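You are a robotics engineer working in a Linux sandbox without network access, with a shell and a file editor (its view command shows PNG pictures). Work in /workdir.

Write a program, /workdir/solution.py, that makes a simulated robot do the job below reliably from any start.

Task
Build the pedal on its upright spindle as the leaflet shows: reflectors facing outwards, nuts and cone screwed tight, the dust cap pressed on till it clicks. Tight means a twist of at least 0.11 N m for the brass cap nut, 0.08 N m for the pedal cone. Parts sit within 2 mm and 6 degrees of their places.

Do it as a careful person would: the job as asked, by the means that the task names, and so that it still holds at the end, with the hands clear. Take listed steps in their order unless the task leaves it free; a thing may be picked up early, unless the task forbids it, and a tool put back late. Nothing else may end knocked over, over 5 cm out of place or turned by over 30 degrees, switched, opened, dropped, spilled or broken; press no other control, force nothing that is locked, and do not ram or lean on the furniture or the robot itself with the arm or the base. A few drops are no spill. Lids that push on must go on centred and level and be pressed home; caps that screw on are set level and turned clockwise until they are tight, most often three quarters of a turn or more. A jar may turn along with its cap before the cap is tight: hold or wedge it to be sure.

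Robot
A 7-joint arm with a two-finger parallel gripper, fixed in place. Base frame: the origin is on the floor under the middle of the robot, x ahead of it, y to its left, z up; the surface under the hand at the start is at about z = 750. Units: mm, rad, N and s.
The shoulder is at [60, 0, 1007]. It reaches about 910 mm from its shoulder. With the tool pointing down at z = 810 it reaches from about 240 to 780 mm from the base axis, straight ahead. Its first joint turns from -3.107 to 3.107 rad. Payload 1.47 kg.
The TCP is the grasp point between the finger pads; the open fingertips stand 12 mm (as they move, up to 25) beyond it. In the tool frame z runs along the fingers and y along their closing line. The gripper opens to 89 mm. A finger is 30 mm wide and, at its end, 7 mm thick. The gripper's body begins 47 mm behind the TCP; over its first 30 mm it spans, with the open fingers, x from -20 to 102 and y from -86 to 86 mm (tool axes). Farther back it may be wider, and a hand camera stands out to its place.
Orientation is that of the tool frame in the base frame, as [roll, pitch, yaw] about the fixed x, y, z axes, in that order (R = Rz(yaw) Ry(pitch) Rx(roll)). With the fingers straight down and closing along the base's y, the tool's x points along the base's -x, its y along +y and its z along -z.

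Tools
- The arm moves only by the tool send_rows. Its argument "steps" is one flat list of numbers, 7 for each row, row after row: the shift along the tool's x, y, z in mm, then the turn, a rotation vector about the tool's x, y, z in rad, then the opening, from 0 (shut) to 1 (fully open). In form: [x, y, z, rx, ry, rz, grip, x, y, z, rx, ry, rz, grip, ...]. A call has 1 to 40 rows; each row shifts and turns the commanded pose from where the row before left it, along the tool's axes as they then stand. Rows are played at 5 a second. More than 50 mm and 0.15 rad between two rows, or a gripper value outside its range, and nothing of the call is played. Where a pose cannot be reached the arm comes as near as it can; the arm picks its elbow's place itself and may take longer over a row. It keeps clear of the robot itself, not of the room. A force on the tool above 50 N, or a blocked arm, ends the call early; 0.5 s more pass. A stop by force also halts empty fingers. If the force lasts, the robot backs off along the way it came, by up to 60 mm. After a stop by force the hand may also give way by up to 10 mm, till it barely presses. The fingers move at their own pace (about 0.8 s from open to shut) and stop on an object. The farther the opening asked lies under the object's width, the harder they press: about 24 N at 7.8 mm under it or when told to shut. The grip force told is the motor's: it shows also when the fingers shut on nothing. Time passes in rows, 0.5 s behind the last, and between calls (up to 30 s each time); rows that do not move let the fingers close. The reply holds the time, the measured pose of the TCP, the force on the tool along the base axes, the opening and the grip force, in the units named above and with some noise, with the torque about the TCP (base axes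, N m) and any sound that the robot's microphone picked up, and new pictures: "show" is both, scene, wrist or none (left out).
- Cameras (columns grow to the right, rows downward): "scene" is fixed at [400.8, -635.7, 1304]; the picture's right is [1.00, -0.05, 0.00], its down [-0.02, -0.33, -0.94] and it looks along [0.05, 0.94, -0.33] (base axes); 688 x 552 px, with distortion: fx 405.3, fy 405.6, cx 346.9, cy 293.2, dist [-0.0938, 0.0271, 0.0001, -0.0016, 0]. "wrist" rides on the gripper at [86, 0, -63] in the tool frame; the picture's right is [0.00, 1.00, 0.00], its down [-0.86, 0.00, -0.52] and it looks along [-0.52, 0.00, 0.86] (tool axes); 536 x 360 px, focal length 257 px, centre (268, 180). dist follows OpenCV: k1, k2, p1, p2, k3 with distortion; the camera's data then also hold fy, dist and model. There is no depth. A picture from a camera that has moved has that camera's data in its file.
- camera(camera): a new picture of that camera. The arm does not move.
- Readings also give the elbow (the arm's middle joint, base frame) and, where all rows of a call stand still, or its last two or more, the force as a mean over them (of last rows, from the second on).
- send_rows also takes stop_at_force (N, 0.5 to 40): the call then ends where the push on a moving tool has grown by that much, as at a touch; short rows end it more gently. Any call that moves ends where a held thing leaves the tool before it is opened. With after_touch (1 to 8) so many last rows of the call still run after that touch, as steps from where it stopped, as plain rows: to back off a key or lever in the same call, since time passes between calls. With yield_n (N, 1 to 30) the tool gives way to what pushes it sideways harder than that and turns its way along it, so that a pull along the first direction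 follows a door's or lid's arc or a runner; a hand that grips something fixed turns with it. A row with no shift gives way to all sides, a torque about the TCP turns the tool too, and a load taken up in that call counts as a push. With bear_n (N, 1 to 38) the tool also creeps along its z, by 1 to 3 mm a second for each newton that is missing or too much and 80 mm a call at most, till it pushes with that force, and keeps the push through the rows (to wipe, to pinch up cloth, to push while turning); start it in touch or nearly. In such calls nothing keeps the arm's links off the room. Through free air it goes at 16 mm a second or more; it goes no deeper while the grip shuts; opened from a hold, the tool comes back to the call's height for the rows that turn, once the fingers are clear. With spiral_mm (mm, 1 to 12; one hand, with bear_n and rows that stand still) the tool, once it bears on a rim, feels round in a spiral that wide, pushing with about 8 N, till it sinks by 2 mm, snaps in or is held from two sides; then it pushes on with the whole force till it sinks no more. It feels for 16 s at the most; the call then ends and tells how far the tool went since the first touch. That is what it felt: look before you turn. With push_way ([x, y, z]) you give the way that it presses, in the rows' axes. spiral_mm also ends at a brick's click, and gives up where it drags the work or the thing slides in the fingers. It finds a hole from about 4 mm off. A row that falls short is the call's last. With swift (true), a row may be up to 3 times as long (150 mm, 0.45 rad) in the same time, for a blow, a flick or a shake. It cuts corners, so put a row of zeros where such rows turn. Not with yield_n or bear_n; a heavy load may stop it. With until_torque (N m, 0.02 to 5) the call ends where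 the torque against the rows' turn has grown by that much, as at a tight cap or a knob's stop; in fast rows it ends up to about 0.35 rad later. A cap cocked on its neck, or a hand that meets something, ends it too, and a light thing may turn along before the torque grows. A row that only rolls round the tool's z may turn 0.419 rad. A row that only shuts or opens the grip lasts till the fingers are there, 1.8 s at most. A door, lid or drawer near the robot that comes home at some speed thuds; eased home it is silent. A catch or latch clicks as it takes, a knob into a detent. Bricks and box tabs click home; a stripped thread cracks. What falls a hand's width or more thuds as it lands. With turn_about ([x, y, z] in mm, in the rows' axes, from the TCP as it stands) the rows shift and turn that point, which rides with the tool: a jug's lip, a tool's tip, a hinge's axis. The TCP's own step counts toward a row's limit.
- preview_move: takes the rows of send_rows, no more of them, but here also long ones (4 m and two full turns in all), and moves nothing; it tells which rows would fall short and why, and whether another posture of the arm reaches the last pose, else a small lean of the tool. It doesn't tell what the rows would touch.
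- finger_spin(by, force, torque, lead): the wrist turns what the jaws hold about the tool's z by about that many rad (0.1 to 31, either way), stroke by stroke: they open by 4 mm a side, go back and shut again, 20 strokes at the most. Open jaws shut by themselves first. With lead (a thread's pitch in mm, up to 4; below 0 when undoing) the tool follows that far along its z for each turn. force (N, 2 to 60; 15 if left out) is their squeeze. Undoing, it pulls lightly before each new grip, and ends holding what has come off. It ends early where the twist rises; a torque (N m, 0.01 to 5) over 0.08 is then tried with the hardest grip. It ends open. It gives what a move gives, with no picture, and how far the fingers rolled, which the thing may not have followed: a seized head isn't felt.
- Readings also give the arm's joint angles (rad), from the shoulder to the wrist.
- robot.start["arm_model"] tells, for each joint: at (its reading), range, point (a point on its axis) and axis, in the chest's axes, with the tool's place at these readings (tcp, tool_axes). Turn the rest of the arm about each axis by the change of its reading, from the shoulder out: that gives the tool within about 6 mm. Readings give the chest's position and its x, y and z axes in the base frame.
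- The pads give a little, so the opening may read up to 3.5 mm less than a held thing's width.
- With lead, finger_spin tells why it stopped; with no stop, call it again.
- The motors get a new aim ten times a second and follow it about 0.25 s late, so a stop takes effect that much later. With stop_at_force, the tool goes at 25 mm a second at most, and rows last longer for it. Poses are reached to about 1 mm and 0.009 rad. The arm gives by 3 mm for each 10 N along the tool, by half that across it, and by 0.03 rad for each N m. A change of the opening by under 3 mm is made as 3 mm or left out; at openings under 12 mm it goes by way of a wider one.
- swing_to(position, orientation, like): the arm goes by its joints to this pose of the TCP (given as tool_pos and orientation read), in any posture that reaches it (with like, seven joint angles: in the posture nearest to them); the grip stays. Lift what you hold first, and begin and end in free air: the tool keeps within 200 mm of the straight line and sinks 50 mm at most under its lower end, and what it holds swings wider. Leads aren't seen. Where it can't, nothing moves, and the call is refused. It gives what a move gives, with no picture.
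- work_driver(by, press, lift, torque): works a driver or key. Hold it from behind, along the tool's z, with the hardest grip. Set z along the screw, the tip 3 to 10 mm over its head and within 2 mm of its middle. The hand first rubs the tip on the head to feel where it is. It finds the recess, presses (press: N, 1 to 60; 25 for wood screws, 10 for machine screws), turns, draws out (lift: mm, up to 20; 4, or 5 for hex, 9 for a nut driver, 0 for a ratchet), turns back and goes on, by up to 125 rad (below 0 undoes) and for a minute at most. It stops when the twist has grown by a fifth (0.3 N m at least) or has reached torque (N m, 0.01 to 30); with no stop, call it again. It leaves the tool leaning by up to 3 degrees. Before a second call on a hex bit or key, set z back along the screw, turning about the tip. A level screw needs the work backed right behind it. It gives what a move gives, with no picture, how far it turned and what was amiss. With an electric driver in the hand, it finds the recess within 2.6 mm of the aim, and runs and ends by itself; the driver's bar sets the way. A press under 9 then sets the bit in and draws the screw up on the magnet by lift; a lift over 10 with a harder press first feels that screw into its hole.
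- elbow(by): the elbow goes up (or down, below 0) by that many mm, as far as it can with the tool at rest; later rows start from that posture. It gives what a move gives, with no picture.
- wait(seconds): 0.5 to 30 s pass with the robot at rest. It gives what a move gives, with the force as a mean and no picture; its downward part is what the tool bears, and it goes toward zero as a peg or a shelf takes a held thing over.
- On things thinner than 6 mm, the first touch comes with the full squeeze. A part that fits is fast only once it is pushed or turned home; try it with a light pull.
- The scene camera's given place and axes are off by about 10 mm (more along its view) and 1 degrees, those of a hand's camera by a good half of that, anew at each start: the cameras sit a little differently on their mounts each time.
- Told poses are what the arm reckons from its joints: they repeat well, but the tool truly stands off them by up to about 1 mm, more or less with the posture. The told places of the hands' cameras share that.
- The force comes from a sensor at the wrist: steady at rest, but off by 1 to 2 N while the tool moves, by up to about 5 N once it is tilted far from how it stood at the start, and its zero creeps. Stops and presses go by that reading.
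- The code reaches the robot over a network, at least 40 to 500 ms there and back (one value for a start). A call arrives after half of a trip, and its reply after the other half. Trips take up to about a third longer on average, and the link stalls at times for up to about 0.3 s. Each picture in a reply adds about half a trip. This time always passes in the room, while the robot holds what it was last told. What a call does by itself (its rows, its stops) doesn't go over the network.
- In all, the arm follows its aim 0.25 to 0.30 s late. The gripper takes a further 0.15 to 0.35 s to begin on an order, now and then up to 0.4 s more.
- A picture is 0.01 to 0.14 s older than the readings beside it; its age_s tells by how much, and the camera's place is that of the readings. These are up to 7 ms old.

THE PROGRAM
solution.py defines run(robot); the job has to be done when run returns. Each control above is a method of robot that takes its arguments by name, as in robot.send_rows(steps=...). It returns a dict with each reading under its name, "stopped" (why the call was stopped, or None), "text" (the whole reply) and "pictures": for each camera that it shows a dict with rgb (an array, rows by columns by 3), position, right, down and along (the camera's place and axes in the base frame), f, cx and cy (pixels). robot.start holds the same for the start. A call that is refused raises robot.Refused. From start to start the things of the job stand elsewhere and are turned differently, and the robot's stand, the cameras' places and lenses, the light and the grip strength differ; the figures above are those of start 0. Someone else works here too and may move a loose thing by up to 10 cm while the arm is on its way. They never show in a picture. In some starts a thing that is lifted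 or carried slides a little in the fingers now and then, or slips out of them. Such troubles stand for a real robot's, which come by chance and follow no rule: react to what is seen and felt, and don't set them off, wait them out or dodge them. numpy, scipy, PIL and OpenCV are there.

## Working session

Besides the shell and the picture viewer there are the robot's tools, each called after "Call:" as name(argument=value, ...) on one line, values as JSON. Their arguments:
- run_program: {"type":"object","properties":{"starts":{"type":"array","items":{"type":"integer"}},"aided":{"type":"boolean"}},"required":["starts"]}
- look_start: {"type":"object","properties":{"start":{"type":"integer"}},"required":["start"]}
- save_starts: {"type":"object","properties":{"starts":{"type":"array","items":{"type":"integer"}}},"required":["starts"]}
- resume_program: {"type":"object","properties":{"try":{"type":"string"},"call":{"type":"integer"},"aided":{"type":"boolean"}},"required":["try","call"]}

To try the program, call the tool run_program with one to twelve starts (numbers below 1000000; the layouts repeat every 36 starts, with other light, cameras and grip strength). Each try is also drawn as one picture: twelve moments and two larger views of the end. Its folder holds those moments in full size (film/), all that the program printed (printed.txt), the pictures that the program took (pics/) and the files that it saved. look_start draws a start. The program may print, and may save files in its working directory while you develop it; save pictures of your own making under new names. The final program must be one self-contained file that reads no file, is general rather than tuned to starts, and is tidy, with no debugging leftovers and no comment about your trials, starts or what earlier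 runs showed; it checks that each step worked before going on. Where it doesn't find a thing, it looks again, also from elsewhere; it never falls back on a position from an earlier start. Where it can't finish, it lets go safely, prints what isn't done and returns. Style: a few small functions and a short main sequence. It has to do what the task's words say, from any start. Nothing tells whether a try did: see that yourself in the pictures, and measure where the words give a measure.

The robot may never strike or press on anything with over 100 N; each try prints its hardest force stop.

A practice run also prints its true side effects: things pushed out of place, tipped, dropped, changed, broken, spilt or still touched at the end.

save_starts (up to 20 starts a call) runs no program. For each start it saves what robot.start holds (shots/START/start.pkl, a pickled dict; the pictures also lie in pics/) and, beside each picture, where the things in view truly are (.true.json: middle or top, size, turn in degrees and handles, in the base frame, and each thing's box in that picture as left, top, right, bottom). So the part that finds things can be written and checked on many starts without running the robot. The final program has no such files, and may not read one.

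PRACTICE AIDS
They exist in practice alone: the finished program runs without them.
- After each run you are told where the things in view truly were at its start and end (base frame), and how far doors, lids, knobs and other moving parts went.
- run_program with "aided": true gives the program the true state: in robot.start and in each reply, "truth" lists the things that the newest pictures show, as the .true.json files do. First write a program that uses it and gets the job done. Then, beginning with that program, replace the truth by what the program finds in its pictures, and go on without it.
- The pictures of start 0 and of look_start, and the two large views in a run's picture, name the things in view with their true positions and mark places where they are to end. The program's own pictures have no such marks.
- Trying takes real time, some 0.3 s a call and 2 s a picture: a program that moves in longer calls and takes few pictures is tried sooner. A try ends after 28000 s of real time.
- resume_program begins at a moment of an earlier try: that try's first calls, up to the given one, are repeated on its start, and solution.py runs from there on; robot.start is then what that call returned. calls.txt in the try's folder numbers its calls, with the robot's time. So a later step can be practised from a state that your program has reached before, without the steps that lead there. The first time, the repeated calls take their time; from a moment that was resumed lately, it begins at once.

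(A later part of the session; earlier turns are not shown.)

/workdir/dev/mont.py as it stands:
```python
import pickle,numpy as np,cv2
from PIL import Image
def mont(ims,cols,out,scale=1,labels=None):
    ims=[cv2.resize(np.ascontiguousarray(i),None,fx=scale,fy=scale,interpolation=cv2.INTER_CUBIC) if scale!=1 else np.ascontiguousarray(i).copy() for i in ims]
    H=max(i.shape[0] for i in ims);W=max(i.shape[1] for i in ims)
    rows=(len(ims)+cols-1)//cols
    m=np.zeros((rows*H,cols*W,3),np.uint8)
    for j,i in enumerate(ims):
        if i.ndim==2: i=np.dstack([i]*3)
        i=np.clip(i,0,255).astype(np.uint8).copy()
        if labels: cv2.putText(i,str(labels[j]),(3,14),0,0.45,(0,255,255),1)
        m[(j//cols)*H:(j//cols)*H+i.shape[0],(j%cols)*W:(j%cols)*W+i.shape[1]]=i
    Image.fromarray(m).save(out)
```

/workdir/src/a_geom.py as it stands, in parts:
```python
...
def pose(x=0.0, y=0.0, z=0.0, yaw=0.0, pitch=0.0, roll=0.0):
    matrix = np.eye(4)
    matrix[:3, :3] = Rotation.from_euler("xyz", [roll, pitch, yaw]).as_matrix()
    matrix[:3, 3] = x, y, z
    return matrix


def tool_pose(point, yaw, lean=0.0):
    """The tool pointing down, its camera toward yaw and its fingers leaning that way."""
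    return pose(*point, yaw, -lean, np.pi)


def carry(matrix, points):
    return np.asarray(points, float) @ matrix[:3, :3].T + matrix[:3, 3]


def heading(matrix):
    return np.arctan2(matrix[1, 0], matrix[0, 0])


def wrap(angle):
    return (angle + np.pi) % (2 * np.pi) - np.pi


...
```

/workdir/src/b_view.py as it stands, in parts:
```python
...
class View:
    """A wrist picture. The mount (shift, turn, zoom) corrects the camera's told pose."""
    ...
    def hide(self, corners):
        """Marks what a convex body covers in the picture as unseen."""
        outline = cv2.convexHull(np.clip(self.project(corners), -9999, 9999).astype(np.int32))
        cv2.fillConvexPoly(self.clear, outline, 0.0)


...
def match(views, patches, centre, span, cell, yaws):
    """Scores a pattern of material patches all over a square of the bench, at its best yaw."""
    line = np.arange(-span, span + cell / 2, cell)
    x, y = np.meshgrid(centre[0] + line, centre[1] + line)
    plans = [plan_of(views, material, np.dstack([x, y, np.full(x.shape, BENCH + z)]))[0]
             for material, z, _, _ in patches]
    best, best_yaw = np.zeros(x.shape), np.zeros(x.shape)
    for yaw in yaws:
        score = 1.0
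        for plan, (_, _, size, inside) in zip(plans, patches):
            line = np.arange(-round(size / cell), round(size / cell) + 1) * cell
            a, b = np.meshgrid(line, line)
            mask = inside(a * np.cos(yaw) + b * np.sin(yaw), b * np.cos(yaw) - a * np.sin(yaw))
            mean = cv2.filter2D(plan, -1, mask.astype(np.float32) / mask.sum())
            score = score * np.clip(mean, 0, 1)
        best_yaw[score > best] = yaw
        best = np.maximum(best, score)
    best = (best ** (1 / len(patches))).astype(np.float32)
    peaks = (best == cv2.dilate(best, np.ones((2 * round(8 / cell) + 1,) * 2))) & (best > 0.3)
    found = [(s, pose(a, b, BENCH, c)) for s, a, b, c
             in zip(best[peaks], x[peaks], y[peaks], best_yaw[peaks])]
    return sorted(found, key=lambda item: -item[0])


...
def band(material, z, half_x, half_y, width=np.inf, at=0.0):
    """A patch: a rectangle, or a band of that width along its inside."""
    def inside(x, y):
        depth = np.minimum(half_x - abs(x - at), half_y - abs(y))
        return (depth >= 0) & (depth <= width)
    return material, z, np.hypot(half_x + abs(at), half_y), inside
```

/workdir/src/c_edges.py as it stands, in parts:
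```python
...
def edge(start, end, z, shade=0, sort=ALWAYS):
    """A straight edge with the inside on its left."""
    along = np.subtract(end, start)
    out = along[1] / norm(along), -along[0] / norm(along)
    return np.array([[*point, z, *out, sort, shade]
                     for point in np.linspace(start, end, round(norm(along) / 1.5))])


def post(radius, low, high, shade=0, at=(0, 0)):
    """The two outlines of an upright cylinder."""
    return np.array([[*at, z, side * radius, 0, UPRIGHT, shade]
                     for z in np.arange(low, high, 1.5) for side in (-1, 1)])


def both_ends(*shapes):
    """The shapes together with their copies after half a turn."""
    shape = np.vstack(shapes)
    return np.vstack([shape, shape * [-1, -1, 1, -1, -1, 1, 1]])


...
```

View /workdir/pics/a.png

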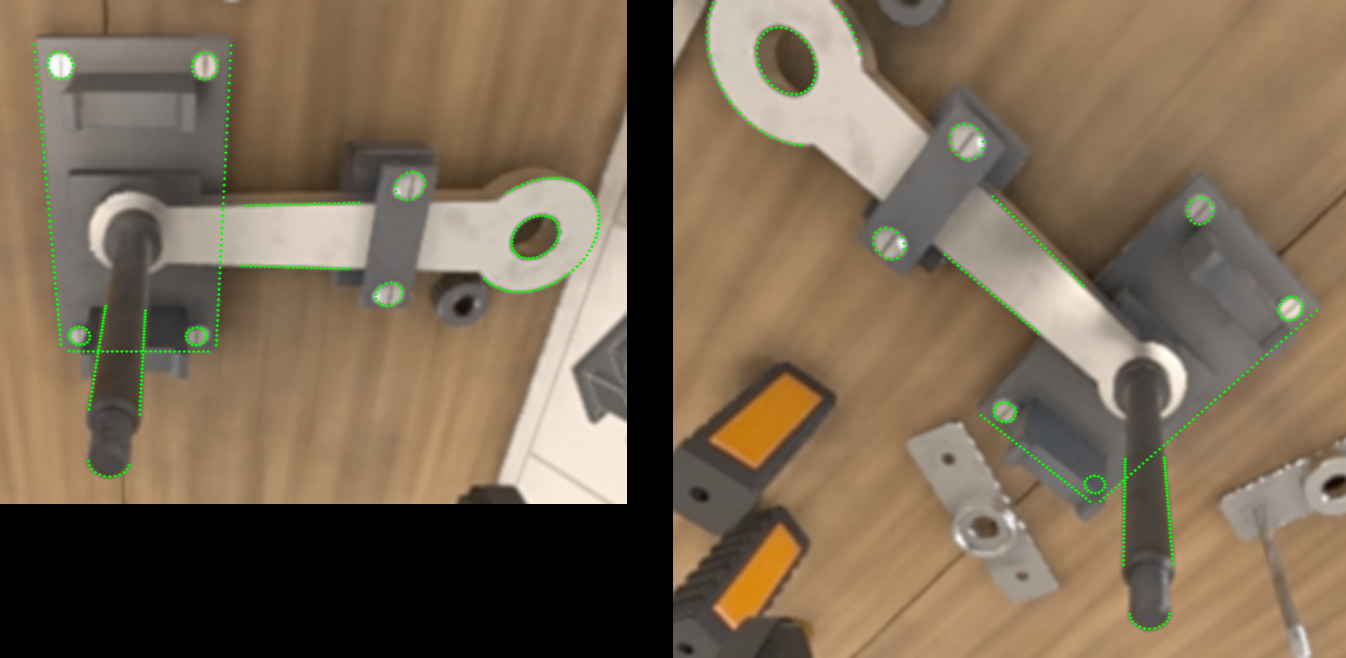

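```bash
cd /workdir; cat > src/e_arm.py <<'E'

# ---------------------------------------------------------------- the arm

FULL_WIDTH = 88.8
SHOULDER = np.array([60.0, 0.0, 1007.0])
CAMERA = np.array([86.0, 0.0, -63.0])
CAMERA_LEAN = 0.544


class Trouble(Exception):
    """A step that did not work."""


def tip_of(width):
    """How far the fingertips stand beyond the TCP at this opening."""
    return np.sqrt(55 ** 2 - (width / 2 - 9) ** 2) - 30


def bearing(point):
    return np.arctan2(point[1] - SHOULDER[1], point[0] - SHOULDER[0])


def twist_of(tool):
    """The wrist's turn in this pose, from where the camera is on the far side."""
    return wrap(np.arctan2(tool[0, 1], -tool[1, 1]) * -1 - bearing(tool[:3, 3] - 247 * tool[:3, 2]))


def lean_of(tool):
    return np.arctan2(tool[2, 0], -tool[2, 2])


def in_reach(tool, spare=12):
    flange = tool[:3, 3] - 247 * tool[:3, 2] - SHOULDER
    axial = flange @ tool[:3, 2]
    stretch = np.hypot(np.sqrt(flange @ flange - axial ** 2) - 76, axial)
    return 170 < stretch < 649 - spare and abs(twist_of(tool)) < 2.75


class Arm:
    """Moves the tool to poses in the base frame, and keeps track of the commanded one."""

    def __init__(self, robot):
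        self.robot = robot
        self.mount = np.zeros(7)
        self.width = FULL_WIDTH
        self.note(robot.start)

    def note(self, reply):
        self.reply = reply
        self.tool = pose(*reply["tool_pos"], *reply["orientation"][::-1])
        self.aim = self.tool.copy()
        return reply

    def play(self, poses, widths=None, **options):
        """Sends one row for each pose. Returns why the call was stopped, or None."""
        path = [self.aim, *poses]
        widths = widths or [self.width] * len(poses)
        steps = []
        for last, this, width in zip(path, poses, widths):
            row = inverse(last) @ this
            steps += [*row[:3, 3], *Rotation.from_matrix(row[:3, :3]).as_rotvec(),
                      width / FULL_WIDTH]
        self.width = widths[-1]
        stopped = self.note(self.robot.send_rows(steps=np.round(steps, 6).tolist(), **options))["stopped"]
        aim = path[-1].copy()
        if stopped:
            way = aim[:3, 3] - path[0][:3, 3]
            aim[:3, 3] += way * ((self.tool - aim)[:3, 3] @ way) / (way @ way + 1e-9)
        turn = Rotation.from_matrix(aim[:3, :3].T @ self.tool[:3, :3]).magnitude()
        if norm((self.tool - aim)[:3, 3]) < 2 and turn < 0.012:
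            self.aim = aim + 0.25 * (self.tool - aim) * [0, 0, 0, 1]
        return stopped

    def move(self, goal, step=40.0, rest=0, **options):
        """Goes in a straight line, turning the wrist the way round that its joint allows."""
        start = self.aim
        yaw = np.arctan2(-start[0, 1], -start[1, 1]) * -1
        turn = twist_of(goal) - twist_of(start) + wrap(bearing(goal[:3, 3]) - bearing(start[:3, 3]))
        direct = Rotation.from_matrix(goal[:3, :3] @ start[:3, :3].T).as_rotvec()
        turn = direct[2] + 2 * np.pi * np.round((turn - direct[2]) / (2 * np.pi))
        rest_turn = Rotation.from_matrix((pose(yaw=turn) @ start)[:3, :3].T @ goal[:3, :3]).as_rotvec()
        way = (goal - start)[:3, 3]
        count = int(max(norm(way) / step, (abs(turn) + norm(rest_turn)) / 0.145)) + 1
        poses = []
        for share in np.arange(1, count + 1) / count:
            between = pose(yaw=share * turn) @ start
            between[:3, :3] = between[:3, :3] @ Rotation.from_rotvec(share * rest_turn).as_matrix()
            between[:3, 3] = start[:3, 3] + share * way
            poses.append(between)
        poses += [goal] * rest
        while len(poses) > 40:
            stopped = self.play(poses[:36], **{k: v for k, v in options.items() if k != "show"})
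            if stopped:
                return stopped
            poses = poses[36:]
        return self.play(poses, **options)

    def go(self, goal, **options):
        """A move through free air."""
        stopped = self.move(goal, **options)
        if stopped:
            raise Trouble(f"the arm was stopped: {stopped}")

    def grip(self, width):
        self.play([self.aim] * 3, [width] * 3)
        return self.reply["opening"]

    def look(self, goal=None):
        """Goes to the pose, comes to rest and takes a wrist picture."""
        self.go(self.aim if goal is None else goal, rest=1, show="wrist")
        view = View(self.reply, self.mount)
        view.tool = self.tool
        half = self.reply["opening"] / 2
        tip = tip_of(2 * half)
        for side in (-1, 1):
            view.hide(carry(self.tool, [(x, side * y, z) for x in (-16, 16) for y, z in (
                (half + 1, tip + 1), (half + 9, tip + 1), (half + 1, -45), (half + 42, -40))]))
        return view

    def straighten(self):
        """Brings the elbow back over the line from the shoulder to the wrist."""
        joints = list(self.reply["joint angles"])
        if abs(joints[2]) > 0.25:
            like = [bearing(self.tool[:3, 3]), 0.2, 0, joints[3], 0, joints[5], -twist_of(self.tool)]
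            self.note(self.robot.swing_to(position=self.reply["tool_pos"],
                                          orientation=self.reply["orientation"],
                                          like=[float(angle) for angle in like]))


def overhead(point, height, yaw):
    """The tool's pose with the camera looking straight down from that height over a point."""
    tool = tool_pose([point[0], point[1], BENCH + height], yaw, CAMERA_LEAN)
    return tool @ pose(*-CAMERA)

E
python3 - <<'E'
s=open('/workdir/src/e_arm.py').read()
s=s.replace('''    return wrap(np.arctan2(tool[0, 1], -tool[1, 1]) * -1 - bearing(tool[:3, 3] - 247 * tool[:3, 2]))''','''    return wrap(np.arctan2(tool[0, 1], -tool[1, 1]) - bearing(tool[:3, 3] - 247 * tool[:3, 2]))''')
s=s.replace('''        yaw = np.arctan2(-start[0, 1], -start[1, 1]) * -1\n''','')
open('/workdir/src/e_arm.py','w').write(s)
E
cat > src/d_shapes.py <<'E'

# ---------------------------------------------------------------- the fixture and the parts

SPINDLE_TOP = 133.0
ROD_AT = 31.0

EYE = rim(19.35, 26, at=(128, 0))
JIG_EDGES = np.vstack([
    both_ends(edge((30, 14), (30, 53), 5, -1, FAR_SIDE), edge((30, -53), (30, -14), 5, -1, FAR_SIDE),
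              edge((27, 56.5), (-27, 56.5), 5, -1, FAR_SIDE),
              rim(3.9, 7.8, 1, (22, 48)), rim(3.9, 7.8, 1, (22, -48))),
    edge((35, -10.26), (70, -11.2), 26), edge((70, 11.2), (35, 10.26), 26),
    EYE[EYE[:, 3] > -0.7], rim(7.3, 26, -1, (128, 0)),
    rim(4.3, 30.7, 1, (83.1, 18.1)), rim(4.3, 30.7, 1, (83.1, -18.1))])
SPINDLE_EDGES = np.vstack([post(5.08, 75, 119, -1), rim(3.75, 132.8, -1, sort=FAR_SIDE)])
JIG_PATCHES = [
    band("dark", 10, 26, 50, 14), band("steel", 26, 20, 7, at=50), band("wood", 5, 44, 70, 7),
    ("steel", 26, 148, lambda x, y: abs(np.hypot(x - 128, y) - 13) < 4),
    ("wood", 15, 80, lambda x, y: (abs(x - 52) < 12) & (abs(abs(y) - 28) < 9))]

E
python3 - <<'E'
s=open('/workdir/src/b_view.py').read()
s=s.replace('''        score = 1.0
''','''        means = []
''').replace('''            mean = cv2.filter2D(plan, -1, mask.astype(np.float32) / mask.sum())
            score = score * np.clip(mean, 0, 1)
''','''            means.append(cv2.filter2D(plan, -1, mask.astype(np.float32) / mask.sum()))
        score = 1 / np.mean(1 / np.maximum(means, 0.01), axis=0)
''').replace('''    best = (best ** (1 / len(patches))).astype(np.float32)
''','''    best = best.astype(np.float32)
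''')
open('/workdir/src/b_view.py','w').write(s)
E
cat > dev/run_survey.py <<'E'

import pickle
LOG=[]
def keep(arm,tag):
    r=dict(arm.reply); LOG.append((tag,r))
def run(robot):
    np.set_printoptions(precision=4,suppress=True,linewidth=150)
    arm=Arm(robot)
    az=bearing(arm.tool[:3,3])
    if az>0.9: az=0.9
    best=(0,None)
    for d in (0,0.6,-0.6):
        c=SHOULDER[:2]+480*np.array([np.cos(az+d),np.sin(az+d)])
        goal=overhead(c,420,az+d)
        if d==0:
            arm.note(robot.swing_to(position=goal[:3,3].tolist(),orientation=Rotation.from_matrix(goal[:3,:3]).as_euler('xyz').tolist(),like=[float(az),0.,0.,1.6,0.,2.,0.]))
        v=arm.look(goal); keep(arm,'find')
        f=match([v],JIG_PATCHES,c,440,4,np.radians(np.arange(0,360,5)))
        print([round(float(s),2) for s,p in f[:3]])
        if f and f[0][0]>best[0]: best=f[0]
        if best[0]>0.75: break
    jig=best[1]; print(jig[:2,3],np.degrees(heading(jig)))
    yaw=heading(jig)
    for y in (-380,-190,0,190,380):
        c=carry(jig,[20,y,0]); goal=overhead(c,340,yaw)
        for k in range(20):
            if in_reach(goal): break
            goal[:2,3]-=10*np.array([np.cos(bearing(c)),np.sin(bearing(c))])
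        arm.look(goal); keep(arm,'survey'); print(k,arm.reply['joint angles'],arm.tool[:3,3]-goal[:3,3])
    az=bearing(jig[:3,3])
    for tw,z,lean in ((1.6,250,0),(1.6,172,0),(0,172,0),(0,250,0),(-1.6,250,0),(-1.6,172,0),(-0.8,185,-0.4),(0.8,185,0.3)):
        arm.look(tool_pose(carry(jig,[0,0,z]),az+tw,lean)); keep(arm,'cal'); print(arm.reply['joint angles'],arm.tool[:3,3]-arm.aim[:3,3])
    pickle.dump(LOG,open('log.pkl','wb'))
    sc=robot.start['pictures']['scene']
    if abs(sc['position'][1]+490.3)<0.2:
        for w in (89,24):
            arm.width=w
            arm.go(tool_pose([440,-200,1150],0.0)); arm.go(tool_pose([420,-330,1300],0.0,0),rest=4,show='scene'); keep(arm,'grip')
        arm.go(tool_pose([420,-330,1300],1.57,0),rest=4,show='scene'); keep(arm,'grip')
    pickle.dump(LOG,open('log.pkl','wb'))
E
cat > build.sh <<'E'
#!/bin/sh
cd /workdir; cat src/[a-y]_*.py "$@" > solution.py
E
chmod +x build.sh; ./build.sh dev/run_survey.py; python3 -c "
exec(open('dev/lib.py').read())
for yaw in (0,1,-2): print(twist_of(tool_pose([500,0,900],yaw,0.3)), lean_of(tool_pose([500,0,900],yaw,0.3)), tool_pose([500,0,900],yaw,0.3)[:3,2])
print(overhead([500,0],340,0))
print(in_reach(tool_pose([780,0,810],0),0),in_reach(tool_pose([790,0,810],0),0),in_reach(tool_pose([240,0,810],0),0))
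"
```

```text
0.0 0.30000000000000004 [ 0.296 -0.    -0.955]
1.1521543820900595 0.29999999999999993 [ 0.16   0.249 -0.955]
-2.140180340912496 0.3 [-0.123 -0.269 -0.955]
[[  0.856  -0.      0.518 459.021]
 [  0.     -1.     -0.     -0.   ]
 [  0.518   0.     -0.856 991.584]
 [  0.      0.      0.      1.   ]]
True False False
```

Call:
run_program(starts=[6,35], aided=true)

```text
start 6: the program crashed; ended at 45 s after 16 calls; force stops 0; side effects: none; picture: runs/010_start6/film.png
truly, at the start (base frame, mm): pedal ball cage middle [359.0, -194.0, 753.0], turned 31.0 degrees; pedal frame middle [353.0, -97.0, 791.0], turned -105.0 degrees; pedal barrel middle [502.0, 226.0, 778.0], turned 173.0 degrees; rubber pedal block middle [494.0, 81.0, 783.0], turned -115.0 degrees; rubber pedal block middle [519.0, 20.0, 783.0], turned -88.0 degrees; pedal end plate middle [436.0, 13.0, 756.0], turned 156.0 degrees; pedal ball cage middle [370.0, -293.0, 753.0], turned 7.0 degrees; brass cap nut middle [462.0, -424.0, 756.0], turned -76.0 degrees; brass cap nut middle [460.0, 124.0, 756.0], turned 80.0 degrees; pedal cone middle [559.0, -113.0, 755.0], turned -148.0 degrees; pedal dust cap middle [337.0, -416.0, 766.0], turned -27.0 degrees; pedal leaflet middle [694.0, -80.0, 883.0], turned -90.0 degrees
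truly, at the end (base frame, mm): pedal ball cage middle [359.0, -194.0, 753.0], turned 31.0 degrees; pedal frame middle [353.0, -97.0, 791.0], turned -105.0 degrees; pedal barrel middle [502.0, 226.0, 778.0], turned 173.0 degrees; rubber pedal block middle [494.0, 81.0, 783.0], turned -115.0 degrees; rubber pedal block middle [519.0, 20.0, 783.0], turned -88.0 degrees; pedal end plate middle [436.0, 13.0, 756.0], turned 156.0 degrees; pedal ball cage middle [370.0, -293.0, 753.0], turned 7.0 degrees; brass cap nut middle [462.0, -424.0, 756.0], turned -76.0 degrees; brass cap nut middle [460.0, 124.0, 756.0], turned 80.0 degrees; pedal cone middle [559.0, -113.0, 755.0], turned -148.0 degrees; pedal dust cap middle [337.0, -416.0, 766.0], turned -27.0 degrees; pedal leaflet middle [694.0, -80.0, 883.0], turned -90.0 degrees
[0.83, 0.57, 0.55]
[445.6665 -77.0991] 0.0
0 [0.901, -1.011, -1.524, 1.857, -0.764, 0.967, -0.496] [-0.3874 -0.1009 -0.984 ]
0 [0.567, -0.948, -1.168, 2.426, -0.799, 0.796, -0.141] [-0.2874  0.3991 -0.184 ]
0 [0.494, -0.944, -0.733, 2.747, -0.775, 0.73, 0.314] [-0.3874  0.7991 -0.384 ]
0 [0.667, -0.691, -0.286, 2.723, -0.646, 0.665, 0.827] [-0.3874  0.9991  0.516 ]
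0 [0.782, -0.234, 0.038, 2.358, -0.599, 0.716, 1.218] [0.1126 0.4991 0.816 ]
[1.044, -0.609, -1.018, 2.197, -0.52, 1.335, -1.148] [-0.1248 -0.0007  0.    ]
[1.089, -0.56, -1.173, 2.353, -0.576, 1.107, -1.136] [-0.4248  0.0743  0.225 ]
[0.777, -0.337, -0.927, 2.381, -0.318, 0.991, 0.257] [-0.0498 -0.0757 -0.525 ]
[0.733, -0.422, -0.81, 2.22, -0.316, 1.237, 0.276] [ 0.0252 -0.0757  0.45  ]
[0.44, -0.335, -0.569, 2.227, -0.187, 1.203, 1.761] [ 0.0252 -0.0007  0.45  ]
[0.426, -0.244, -0.6, 2.389, -0.162, 0.962, 1.728] [-0.1248  0.1493  0.    ]
[0.572, 0.052, -0.925, 2.082, 0.286, 1.368, 0.532] [0.4002 0.2243 0.    ]
[0.74, -0.639, -0.995, 2.541, -0.429, 0.803, -0.532] [-0.1998  0.3743 -0.075 ]
Traceback (most recent call last):
  File "solution.py", line 456, in run
    arm.go(tool_pose([440,-200,1150],0.0)); arm.go(tool_pose([420,-330,1300],0.0,0),rest=4,show='scene'); keep(arm,'grip')
    ~~~~~~^^^^^^^^^^^^^^^^^^^^^^^^^^^^^^^^
  File "solution.py", line 384, in go
    stopped = self.move(goal, **options)
  File "solution.py", line 380, in move
    return self.play(poses, **options)
           ~~~~~~~~~^^^^^^^^^^^^^^^^^^
  File "solution.py", line 349, in play
    stopped = self.note(self.robot.send_rows(steps=np.round(steps, 6).tolist(), **options))["stopped"]
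                        ~~~~~~~~~~~~~~~~~~~~^^^^^^^^^^^^^^^^^^^^^^^^^^^^^^^^^^^^^^^^^^^^^^
Refused: 1.002252 is not a number from 0 to 1

start 35: the program ran to its end; ended at 46 s after 17 calls; force stops 0; side effects: none; picture: runs/010_start35/film.png
truly, at the start (base frame, mm): pedal ball cage middle [379.0, 273.0, 753.0], turned -77.0 degrees; pedal frame middle [213.0, 542.0, 791.0], turned -8.0 degrees; pedal barrel middle [563.0, 389.0, 778.0], turned -165.0 degrees; rubber pedal block middle [356.0, 492.0, 783.0], turned -128.0 degrees; rubber pedal block middle [285.0, 370.0, 783.0], turned -5.0 degrees; pedal end plate middle [908.0, 22.0, 756.0], turned 43.0 degrees; pedal ball cage middle [682.0, 195.0, 753.0], turned 141.0 degrees; brass cap nut middle [448.0, 250.0, 756.0], turned 36.0 degrees; brass cap nut middle [448.0, 190.0, 756.0], turned -124.0 degrees; pedal cone middle [833.0, 114.0, 755.0], turned -147.0 degrees; pedal dust cap middle [766.0, 148.0, 766.0], turned -120.0 degrees
truly, at the end (base frame, mm): pedal ball cage middle [379.0, 273.0, 753.0], turned -77.0 degrees; pedal frame middle [213.0, 542.0, 791.0], turned -8.0 degrees; pedal barrel middle [563.0, 389.0, 778.0], turned -165.0 degrees; rubber pedal block middle [356.0, 492.0, 783.0], turned -128.0 degrees; rubber pedal block middle [285.0, 370.0, 783.0], turned -5.0 degrees; pedal ball cage middle [682.0, 195.0, 753.0], turned 141.0 degrees; brass cap nut middle [448.0, 250.0, 756.0], turned 36.0 degrees; brass cap nut middle [448.0, 190.0, 756.0], turned -124.0 degrees; pedal cone middle [833.0, 114.0, 755.0], turned -147.0 degrees; pedal dust cap middle [766.0, 148.0, 766.0], turned -120.0 degrees; pedal leaflet middle [741.0, 442.0, 883.0],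 turned -47.0 degrees
[0.55, 0.52, 0.51]
[0.73, 0.58, 0.57]
[0.6, 0.52, 0.5]
[544.4727 291.0913] 45.00000000000001
0 [2.433, -1.063, -1.892, 1.1, -0.7, 1.068, -0.555] [ 0.3611 -1.1563  0.716 ]
0 [2.119, -0.778, -1.696, 1.857, -0.724, 0.738, -0.164] [ 0.5114 -0.2066  0.916 ]
0 [1.995, -0.517, -1.415, 2.218, -0.702, 0.548, 0.204] [1.0617 0.3431 0.516 ]
0 [2.04, -0.274, -1.117, 2.29, -0.646, 0.496, 0.59] [0.512  0.1929 1.116 ]
0 [2.21, 0.112, -0.963, 2.084, -0.314, 0.525, 0.728] [0.7623 0.3426 0.716 ]
[1.311, 0.475, -0.991, 1.541, 0.408, 1.342, -1.861] [ 0.0205 -0.1435  0.375 ]
[1.311, 0.534, -0.948, 1.696, 0.475, 1.154, -1.906] [ 0.0205 -0.2935  0.075 ]
[1.468, 0.71, -1.216, 1.679, 0.702, 1.253, -0.44] [ 0.3205 -0.3685  0.375 ]
[1.456, 0.649, -1.278, 1.522, 0.625, 1.433, -0.389] [ 0.0205 -0.1435  0.45  ]
[1.503, 0.871, -1.518, 1.496, 0.869, 1.578, 1.087] [ 0.0205 -0.2935  0.075 ]
[1.534, 0.948, -1.449, 1.648, 0.953, 1.426, 1.033] [-0.3545 -0.2935 -0.525 ]
[1.038, 0.888, -1.087, 1.206, 0.89, 1.836, 0.328] [-0.2045 -0.8185 -0.15  ]
[1.435, 0.424, -1.1, 1.894, 0.761, 0.991, -1.342] [0.2455 0.0065 0.45  ]
```

```bash
cd /workdir; ls runs
```

```text
004_start6
005_start6
006_start6
007_start6
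008_start6
009_start6
010_start35
010_start6
```

```bash
cd /workdir && ls . src dev runs && cat build.sh && cat src/a_geom.py src/b_view.py src/c_edges.py
```

```text
.:
build.sh
dev
lay.py
pics
runs
shots
solution.py
src
start0

dev:
ba.py
base.py
cal6.py
chroma.py
dims1.py
dims2.py
geo.py
lib.py
mont.py
run_survey.py
t_fix.py

runs:
004_start6
005_start6
006_start6
007_start6
008_start6
009_start6
010_start35
010_start6

src:
a_geom.py
b_view.py
c_edges.py
d_shapes.py
e_arm.py
#!/bin/sh
cd /workdir; cat src/[a-y]_*.py "$@" > solution.py
"""Builds the rubber-block pedal on its upright spindle, guided by the wrist camera.

Lengths are in mm and angles in rad. A pose is a 4 x 4 matrix. Heights of shapes count from
their foot. The fixture's frame has its origin on the bench under the spindle, its x along the
crank toward the leaflet and its y along the pedal.
"""
import cv2
import numpy as np
from scipy.optimize import least_squares
from scipy.spatial.transform import Rotation

BENCH = 750.0


# ---------------------------------------------------------------- poses

def pose(x=0.0, y=0.0, z=0.0, yaw=0.0, pitch=0.0, roll=0.0):
    matrix = np.eye(4)
    matrix[:3, :3] = Rotation.from_euler("xyz", [roll, pitch, yaw]).as_matrix()
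    matrix[:3, 3] = x, y, z
    return matrix


def tool_pose(point, yaw, lean=0.0):
    """The tool pointing down, its camera toward yaw and its fingers leaning that way."""
    return pose(*point, yaw, -lean, np.pi)


def carry(matrix, points):
    return np.asarray(points, float) @ matrix[:3, :3].T + matrix[:3, 3]


def heading(matrix):
    return np.arctan2(matrix[1, 0], matrix[0, 0])


def wrap(angle):
    return (angle + np.pi) % (2 * np.pi) - np.pi


def ramp(value, low, high):
    return np.clip((value - low) / (high - low), 0, 1)


inverse = np.linalg.inv
norm = np.linalg.norm


# ---------------------------------------------------------------- pictures

class View:
    """A wrist picture. The mount (shift, turn, zoom) corrects the camera's told pose."""

    def __init__(self, reply, mount):
        picture = reply["pictures"]["wrist"]
        self.told = np.eye(4)
        axes = np.array([picture["right"], picture["down"], picture["along"]]).T
        self.told[:3, :3] = Rotation.from_matrix(axes).as_matrix()
        self.told[:3, 3] = picture["position"]
        self.lens = picture["f"], np.array([picture["cx"], picture["cy"]]) - 0.5
        self.rgb = cv2.GaussianBlur(picture["rgb"].astype(np.float32), (0, 0), 0.6)
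        self.tone = np.log(self.rgb + 25)
        self.maps = materials(self.rgb)
        self.clear = np.ones(self.rgb.shape[:2], np.float32)
        self.remount(mount)

    def remount(self, mount):
        self.pose = self.told @ pose(*mount[:6])
        self.eye = self.pose[:3, 3]
        self.focus = self.lens[0] * (1 + mount[6])

    def project(self, points):
        local = (points - self.eye) @ self.pose[:3, :3]
        return local[..., :2] / np.maximum(local[..., 2:], 1.0) * self.focus + self.lens[1]

    def hide(self, corners):
        """Marks what a convex body covers in the picture as unseen."""
        outline = cv2.convexHull(np.clip(self.project(corners), -9999, 9999).astype(np.int32))
        cv2.fillConvexPoly(self.clear, outline, 0.0)


def sample(image, pixels):
    pixels = np.clip(pixels, -9999, 9999).astype(np.float32)
    return cv2.remap(image, pixels[..., 0], pixels[..., 1], cv2.INTER_LINEAR)


def materials(rgb):
    """How much each pixel looks like each material, judged against the bench's wood."""
    red, green, blue = np.log(rgb + 6).transpose(2, 0, 1)
    warm, yellow = red - green, green - blue
    wood = (warm + yellow > 0.45) & (warm > 0.12) & (green > 3.8)
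    if wood.sum() < 100:
        wood[:] = True
    warm, yellow, light = (m - np.median(m[wood]) for m in (warm, yellow, green))
    grey = ramp(-warm - yellow, 0.1, 0.3)
    dim = ramp(-light, 0.2, 0.55)
    orange = ramp(warm, 0.1, 0.25) * ramp(yellow, 0.05, 0.2)
    brass = ramp(yellow - warm, 0.08, 0.25) * (1 - orange)
    dark = np.maximum(grey * dim, ramp(-light, 0.9, 1.3))
    maps = dict(steel=grey * (1 - dim), dark=dark, brass=brass, orange=orange, grey=grey,
                rubber=np.maximum(dark, orange), hole=ramp(-light, 0.3, 0.9),
                wood=1 - np.maximum.reduce([grey, dark, brass, orange]))
    return {name: image.astype(np.float32) for name, image in maps.items()}


def plan_of(views, material, points):
    """The views' mean of a material at these points, and where any view sees them."""
    total, weight = 0.0, 1e-9
    for view in views:
        pixels = view.project(points)
        share = sample(view.clear, pixels) * (100 / norm(points - view.eye, axis=-1)) ** 3
        total = total + share * sample(view.maps[material], pixels)
        weight = weight + share
    seen = weight > 1e-6
    return np.where(seen, total / weight, 0.3).astype(np.float32), seen


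def match(views, patches, centre, span, cell, yaws):
    """Scores a pattern of material patches all over a square of the bench, at its best yaw."""
    line = np.arange(-span, span + cell / 2, cell)
    x, y = np.meshgrid(centre[0] + line, centre[1] + line)
    plans = [plan_of(views, material, np.dstack([x, y, np.full(x.shape, BENCH + z)]))[0]
             for material, z, _, _ in patches]
    best, best_yaw = np.zeros(x.shape), np.zeros(x.shape)
    for yaw in yaws:
        means = []
        for plan, (_, _, size, inside) in zip(plans, patches):
            line = np.arange(-round(size / cell), round(size / cell) + 1) * cell
            a, b = np.meshgrid(line, line)
            mask = inside(a * np.cos(yaw) + b * np.sin(yaw), b * np.cos(yaw) - a * np.sin(yaw))
            means.append(cv2.filter2D(plan, -1, mask.astype(np.float32) / mask.sum()))
        score = 1 / np.mean(1 / np.maximum(means, 0.01), axis=0)
        best_yaw[score > best] = yaw
        best = np.maximum(best, score)
    best = best.astype(np.float32)
    peaks = (best == cv2.dilate(best, np.ones((2 * round(8 / cell) + 1,) * 2))) & (best > 0.3)
    found = [(s, pose(a, b, BENCH, c)) for s, a, b, c
             in zip(best[peaks], x[peaks], y[peaks], best_yaw[peaks])]
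    return sorted(found, key=lambda item: -item[0])


def ring(material, z, inner, outer, at=0.0):
    """A patch: a ring, or a pair of rings at either side."""
    return (material, z, abs(at) + outer,
            lambda x, y: abs(np.hypot(abs(x) - at, y) - (outer + inner) / 2) <= (outer - inner) / 2)


def band(material, z, half_x, half_y, width=np.inf, at=0.0):
    """A patch: a rectangle, or a band of that width along its inside."""
    def inside(x, y):
        depth = np.minimum(half_x - abs(x - at), half_y - abs(y))
        return (depth >= 0) & (depth <= width)
    return material, z, np.hypot(half_x + abs(at), half_y), inside


# ---------------------------------------------------------------- fitting edges
# A shape is an array of edge points: x, y, z, outward x, outward y, sort, shade. Shade is 1
# where the inside is the brighter side, -1 where it is the darker, 0 where that varies.

ALWAYS, FAR_SIDE, UPRIGHT = 0, 1, 2


def rim(radius, z, shade=0, at=(0, 0), sort=ALWAYS):
    turn = np.linspace(0, 2 * np.pi, max(16, round(5 * radius)), endpoint=False)
    return np.array([[at[0] + radius * c, at[1] + radius * s, z, c, s, sort, shade]
                     for c, s in zip(np.cos(turn), np.sin(turn))])


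def edge(start, end, z, shade=0, sort=ALWAYS):
    """A straight edge with the inside on its left."""
    along = np.subtract(end, start)
    out = along[1] / norm(along), -along[0] / norm(along)
    return np.array([[*point, z, *out, sort, shade]
                     for point in np.linspace(start, end, round(norm(along) / 1.5))])


def post(radius, low, high, shade=0, at=(0, 0)):
    """The two outlines of an upright cylinder."""
    return np.array([[*at, z, side * radius, 0, UPRIGHT, shade]
                     for z in np.arange(low, high, 1.5) for side in (-1, 1)])


def both_ends(*shapes):
    """The shapes together with their copies after half a turn."""
    shape = np.vstack(shapes)
    return np.vstack([shape, shape * [-1, -1, 1, -1, -1, 1, 1]])


def outline(view, shape, place):
    """Where a placed shape's edge points fall in a view, their normals, and which show."""
    points, out, sort = shape[:, :3].copy(), shape[:, 3:5].copy(), shape[:, 5]
    to_eye = carry(inverse(place), view.eye)[:2] - points[:, :2]
    distance = norm(to_eye, axis=1, keepdims=True)
    to_eye /= distance
    along = np.c_[-out[:, 1], out[:, 0], np.zeros(len(out))]
    up = sort == UPRIGHT
    radius = out[up, :1]
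    slant = np.minimum(abs(radius) / distance[up], 1)
    out[up] = (np.sign(radius) * np.sqrt(1 - slant ** 2) * to_eye[up, ::-1] * [-1, 1]
               + slant * to_eye[up])
    points[up, :2] += out[up] * abs(radius)
    along[up] = 0, 0, 1
    pixels, ahead, outside = (view.project(carry(place, points + 0.2 * shift))
                              for shift in (0, along, np.c_[out, np.zeros(len(out))]))
    normal = (ahead - pixels)[:, ::-1] * [-1, 1]
    normal *= np.sign(((outside - pixels) * normal).sum(1, keepdims=True))
    normal /= norm(normal, axis=1, keepdims=True) + 1e-9
    shows = (sort != FAR_SIDE) | ((out * to_eye).sum(1) < 0)
    return pixels, normal, shows & (sample(view.clear, pixels[None])[0] > 0.99)


def contrast(view, pixels, normal, shade, offsets):
    """The strength of an edge across each point, at these offsets along its normal."""
    spots = pixels[:, None] + offsets[None, :, None] * normal[:, None]
    step = sample(view.tone, spots - 0.5 * normal[:, None]) - sample(
        view.tone, spots + 0.5 * normal[:, None])
    return norm(step, axis=2) * (step.sum(2) * shade[:, None] >= 0)


def snap(view, shape, place, reach):
    """Finds the picture's edge within reach of each edge point of the shape."""
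    pixels, normal, shows = outline(view, shape, place)
    offsets = np.arange(-reach, reach + 0.1, 0.25)
    strength = contrast(view, pixels, normal, shape[:, 6], offsets)
    peak = np.zeros(strength.shape, bool)
    peak[:, 1:-1] = (strength[:, 1:-1] >= strength[:, :-2]) & (strength[:, 1:-1] > strength[:, 2:])
    best = np.argmax(peak * strength * np.exp(-0.7 * (offsets / reach) ** 2), axis=1)
    rows = np.arange(len(best))
    weight = ramp(strength[rows, best], 0.04, 0.2) * peak[rows, best] * shows
    near = np.maximum(strength - 0.7 * strength[rows, best, None], 0)
    near *= abs(offsets - offsets[best, None]) <= 1
    offset = (near * offsets).sum(1) / (near.sum(1) + 1e-9)
    return pixels + offset[:, None] * normal, normal, weight, shows


def fit(views, shape, place, start, spread, reaches=(4, 2.5, 1.5, 1.5)):
    """Tunes the values behind place(values, view) till the shape lies on the pictures' edges.

    Spread tells how far each value is expected to be off. Returns the values, and the share of
    the edge points that agree with them.
    """
    start, spread = np.array(start, float), np.array(spread, float)
    scaled = np.zeros(len(start))

    def misfit(scaled):
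        values = start + scaled * spread
        return np.concatenate([
            ((outline(view, shape, place(values, view))[0] - found) * normal).sum(1)
            for view, (found, normal, _, _) in zip(views, marks)])

    for reach in reaches:
        marks = [snap(view, shape, place(start + scaled * spread, view), reach) for view in views]
        weight = np.concatenate([mark[2] for mark in marks])
        error = misfit(scaled)
        slope = np.array([(misfit(scaled + 1e-3 * unit) - error) / 1e-3
                          for unit in np.eye(len(start))]).T
        change = np.zeros(len(start))
        for _ in range(8):
            trust = weight / (1 + ((error + slope @ change) / (0.25 * reach)) ** 2)
            change = -np.linalg.solve(slope.T * trust @ slope + np.eye(len(start)),
                                      slope.T @ (trust * error) + scaled)
        scaled = scaled + change
    agree = (weight > 0.3) & (abs(misfit(scaled)) < 0.7)
    return start + scaled * spread, agree.sum() / max(sum(mark[3].sum() for mark in marks), 12)
```

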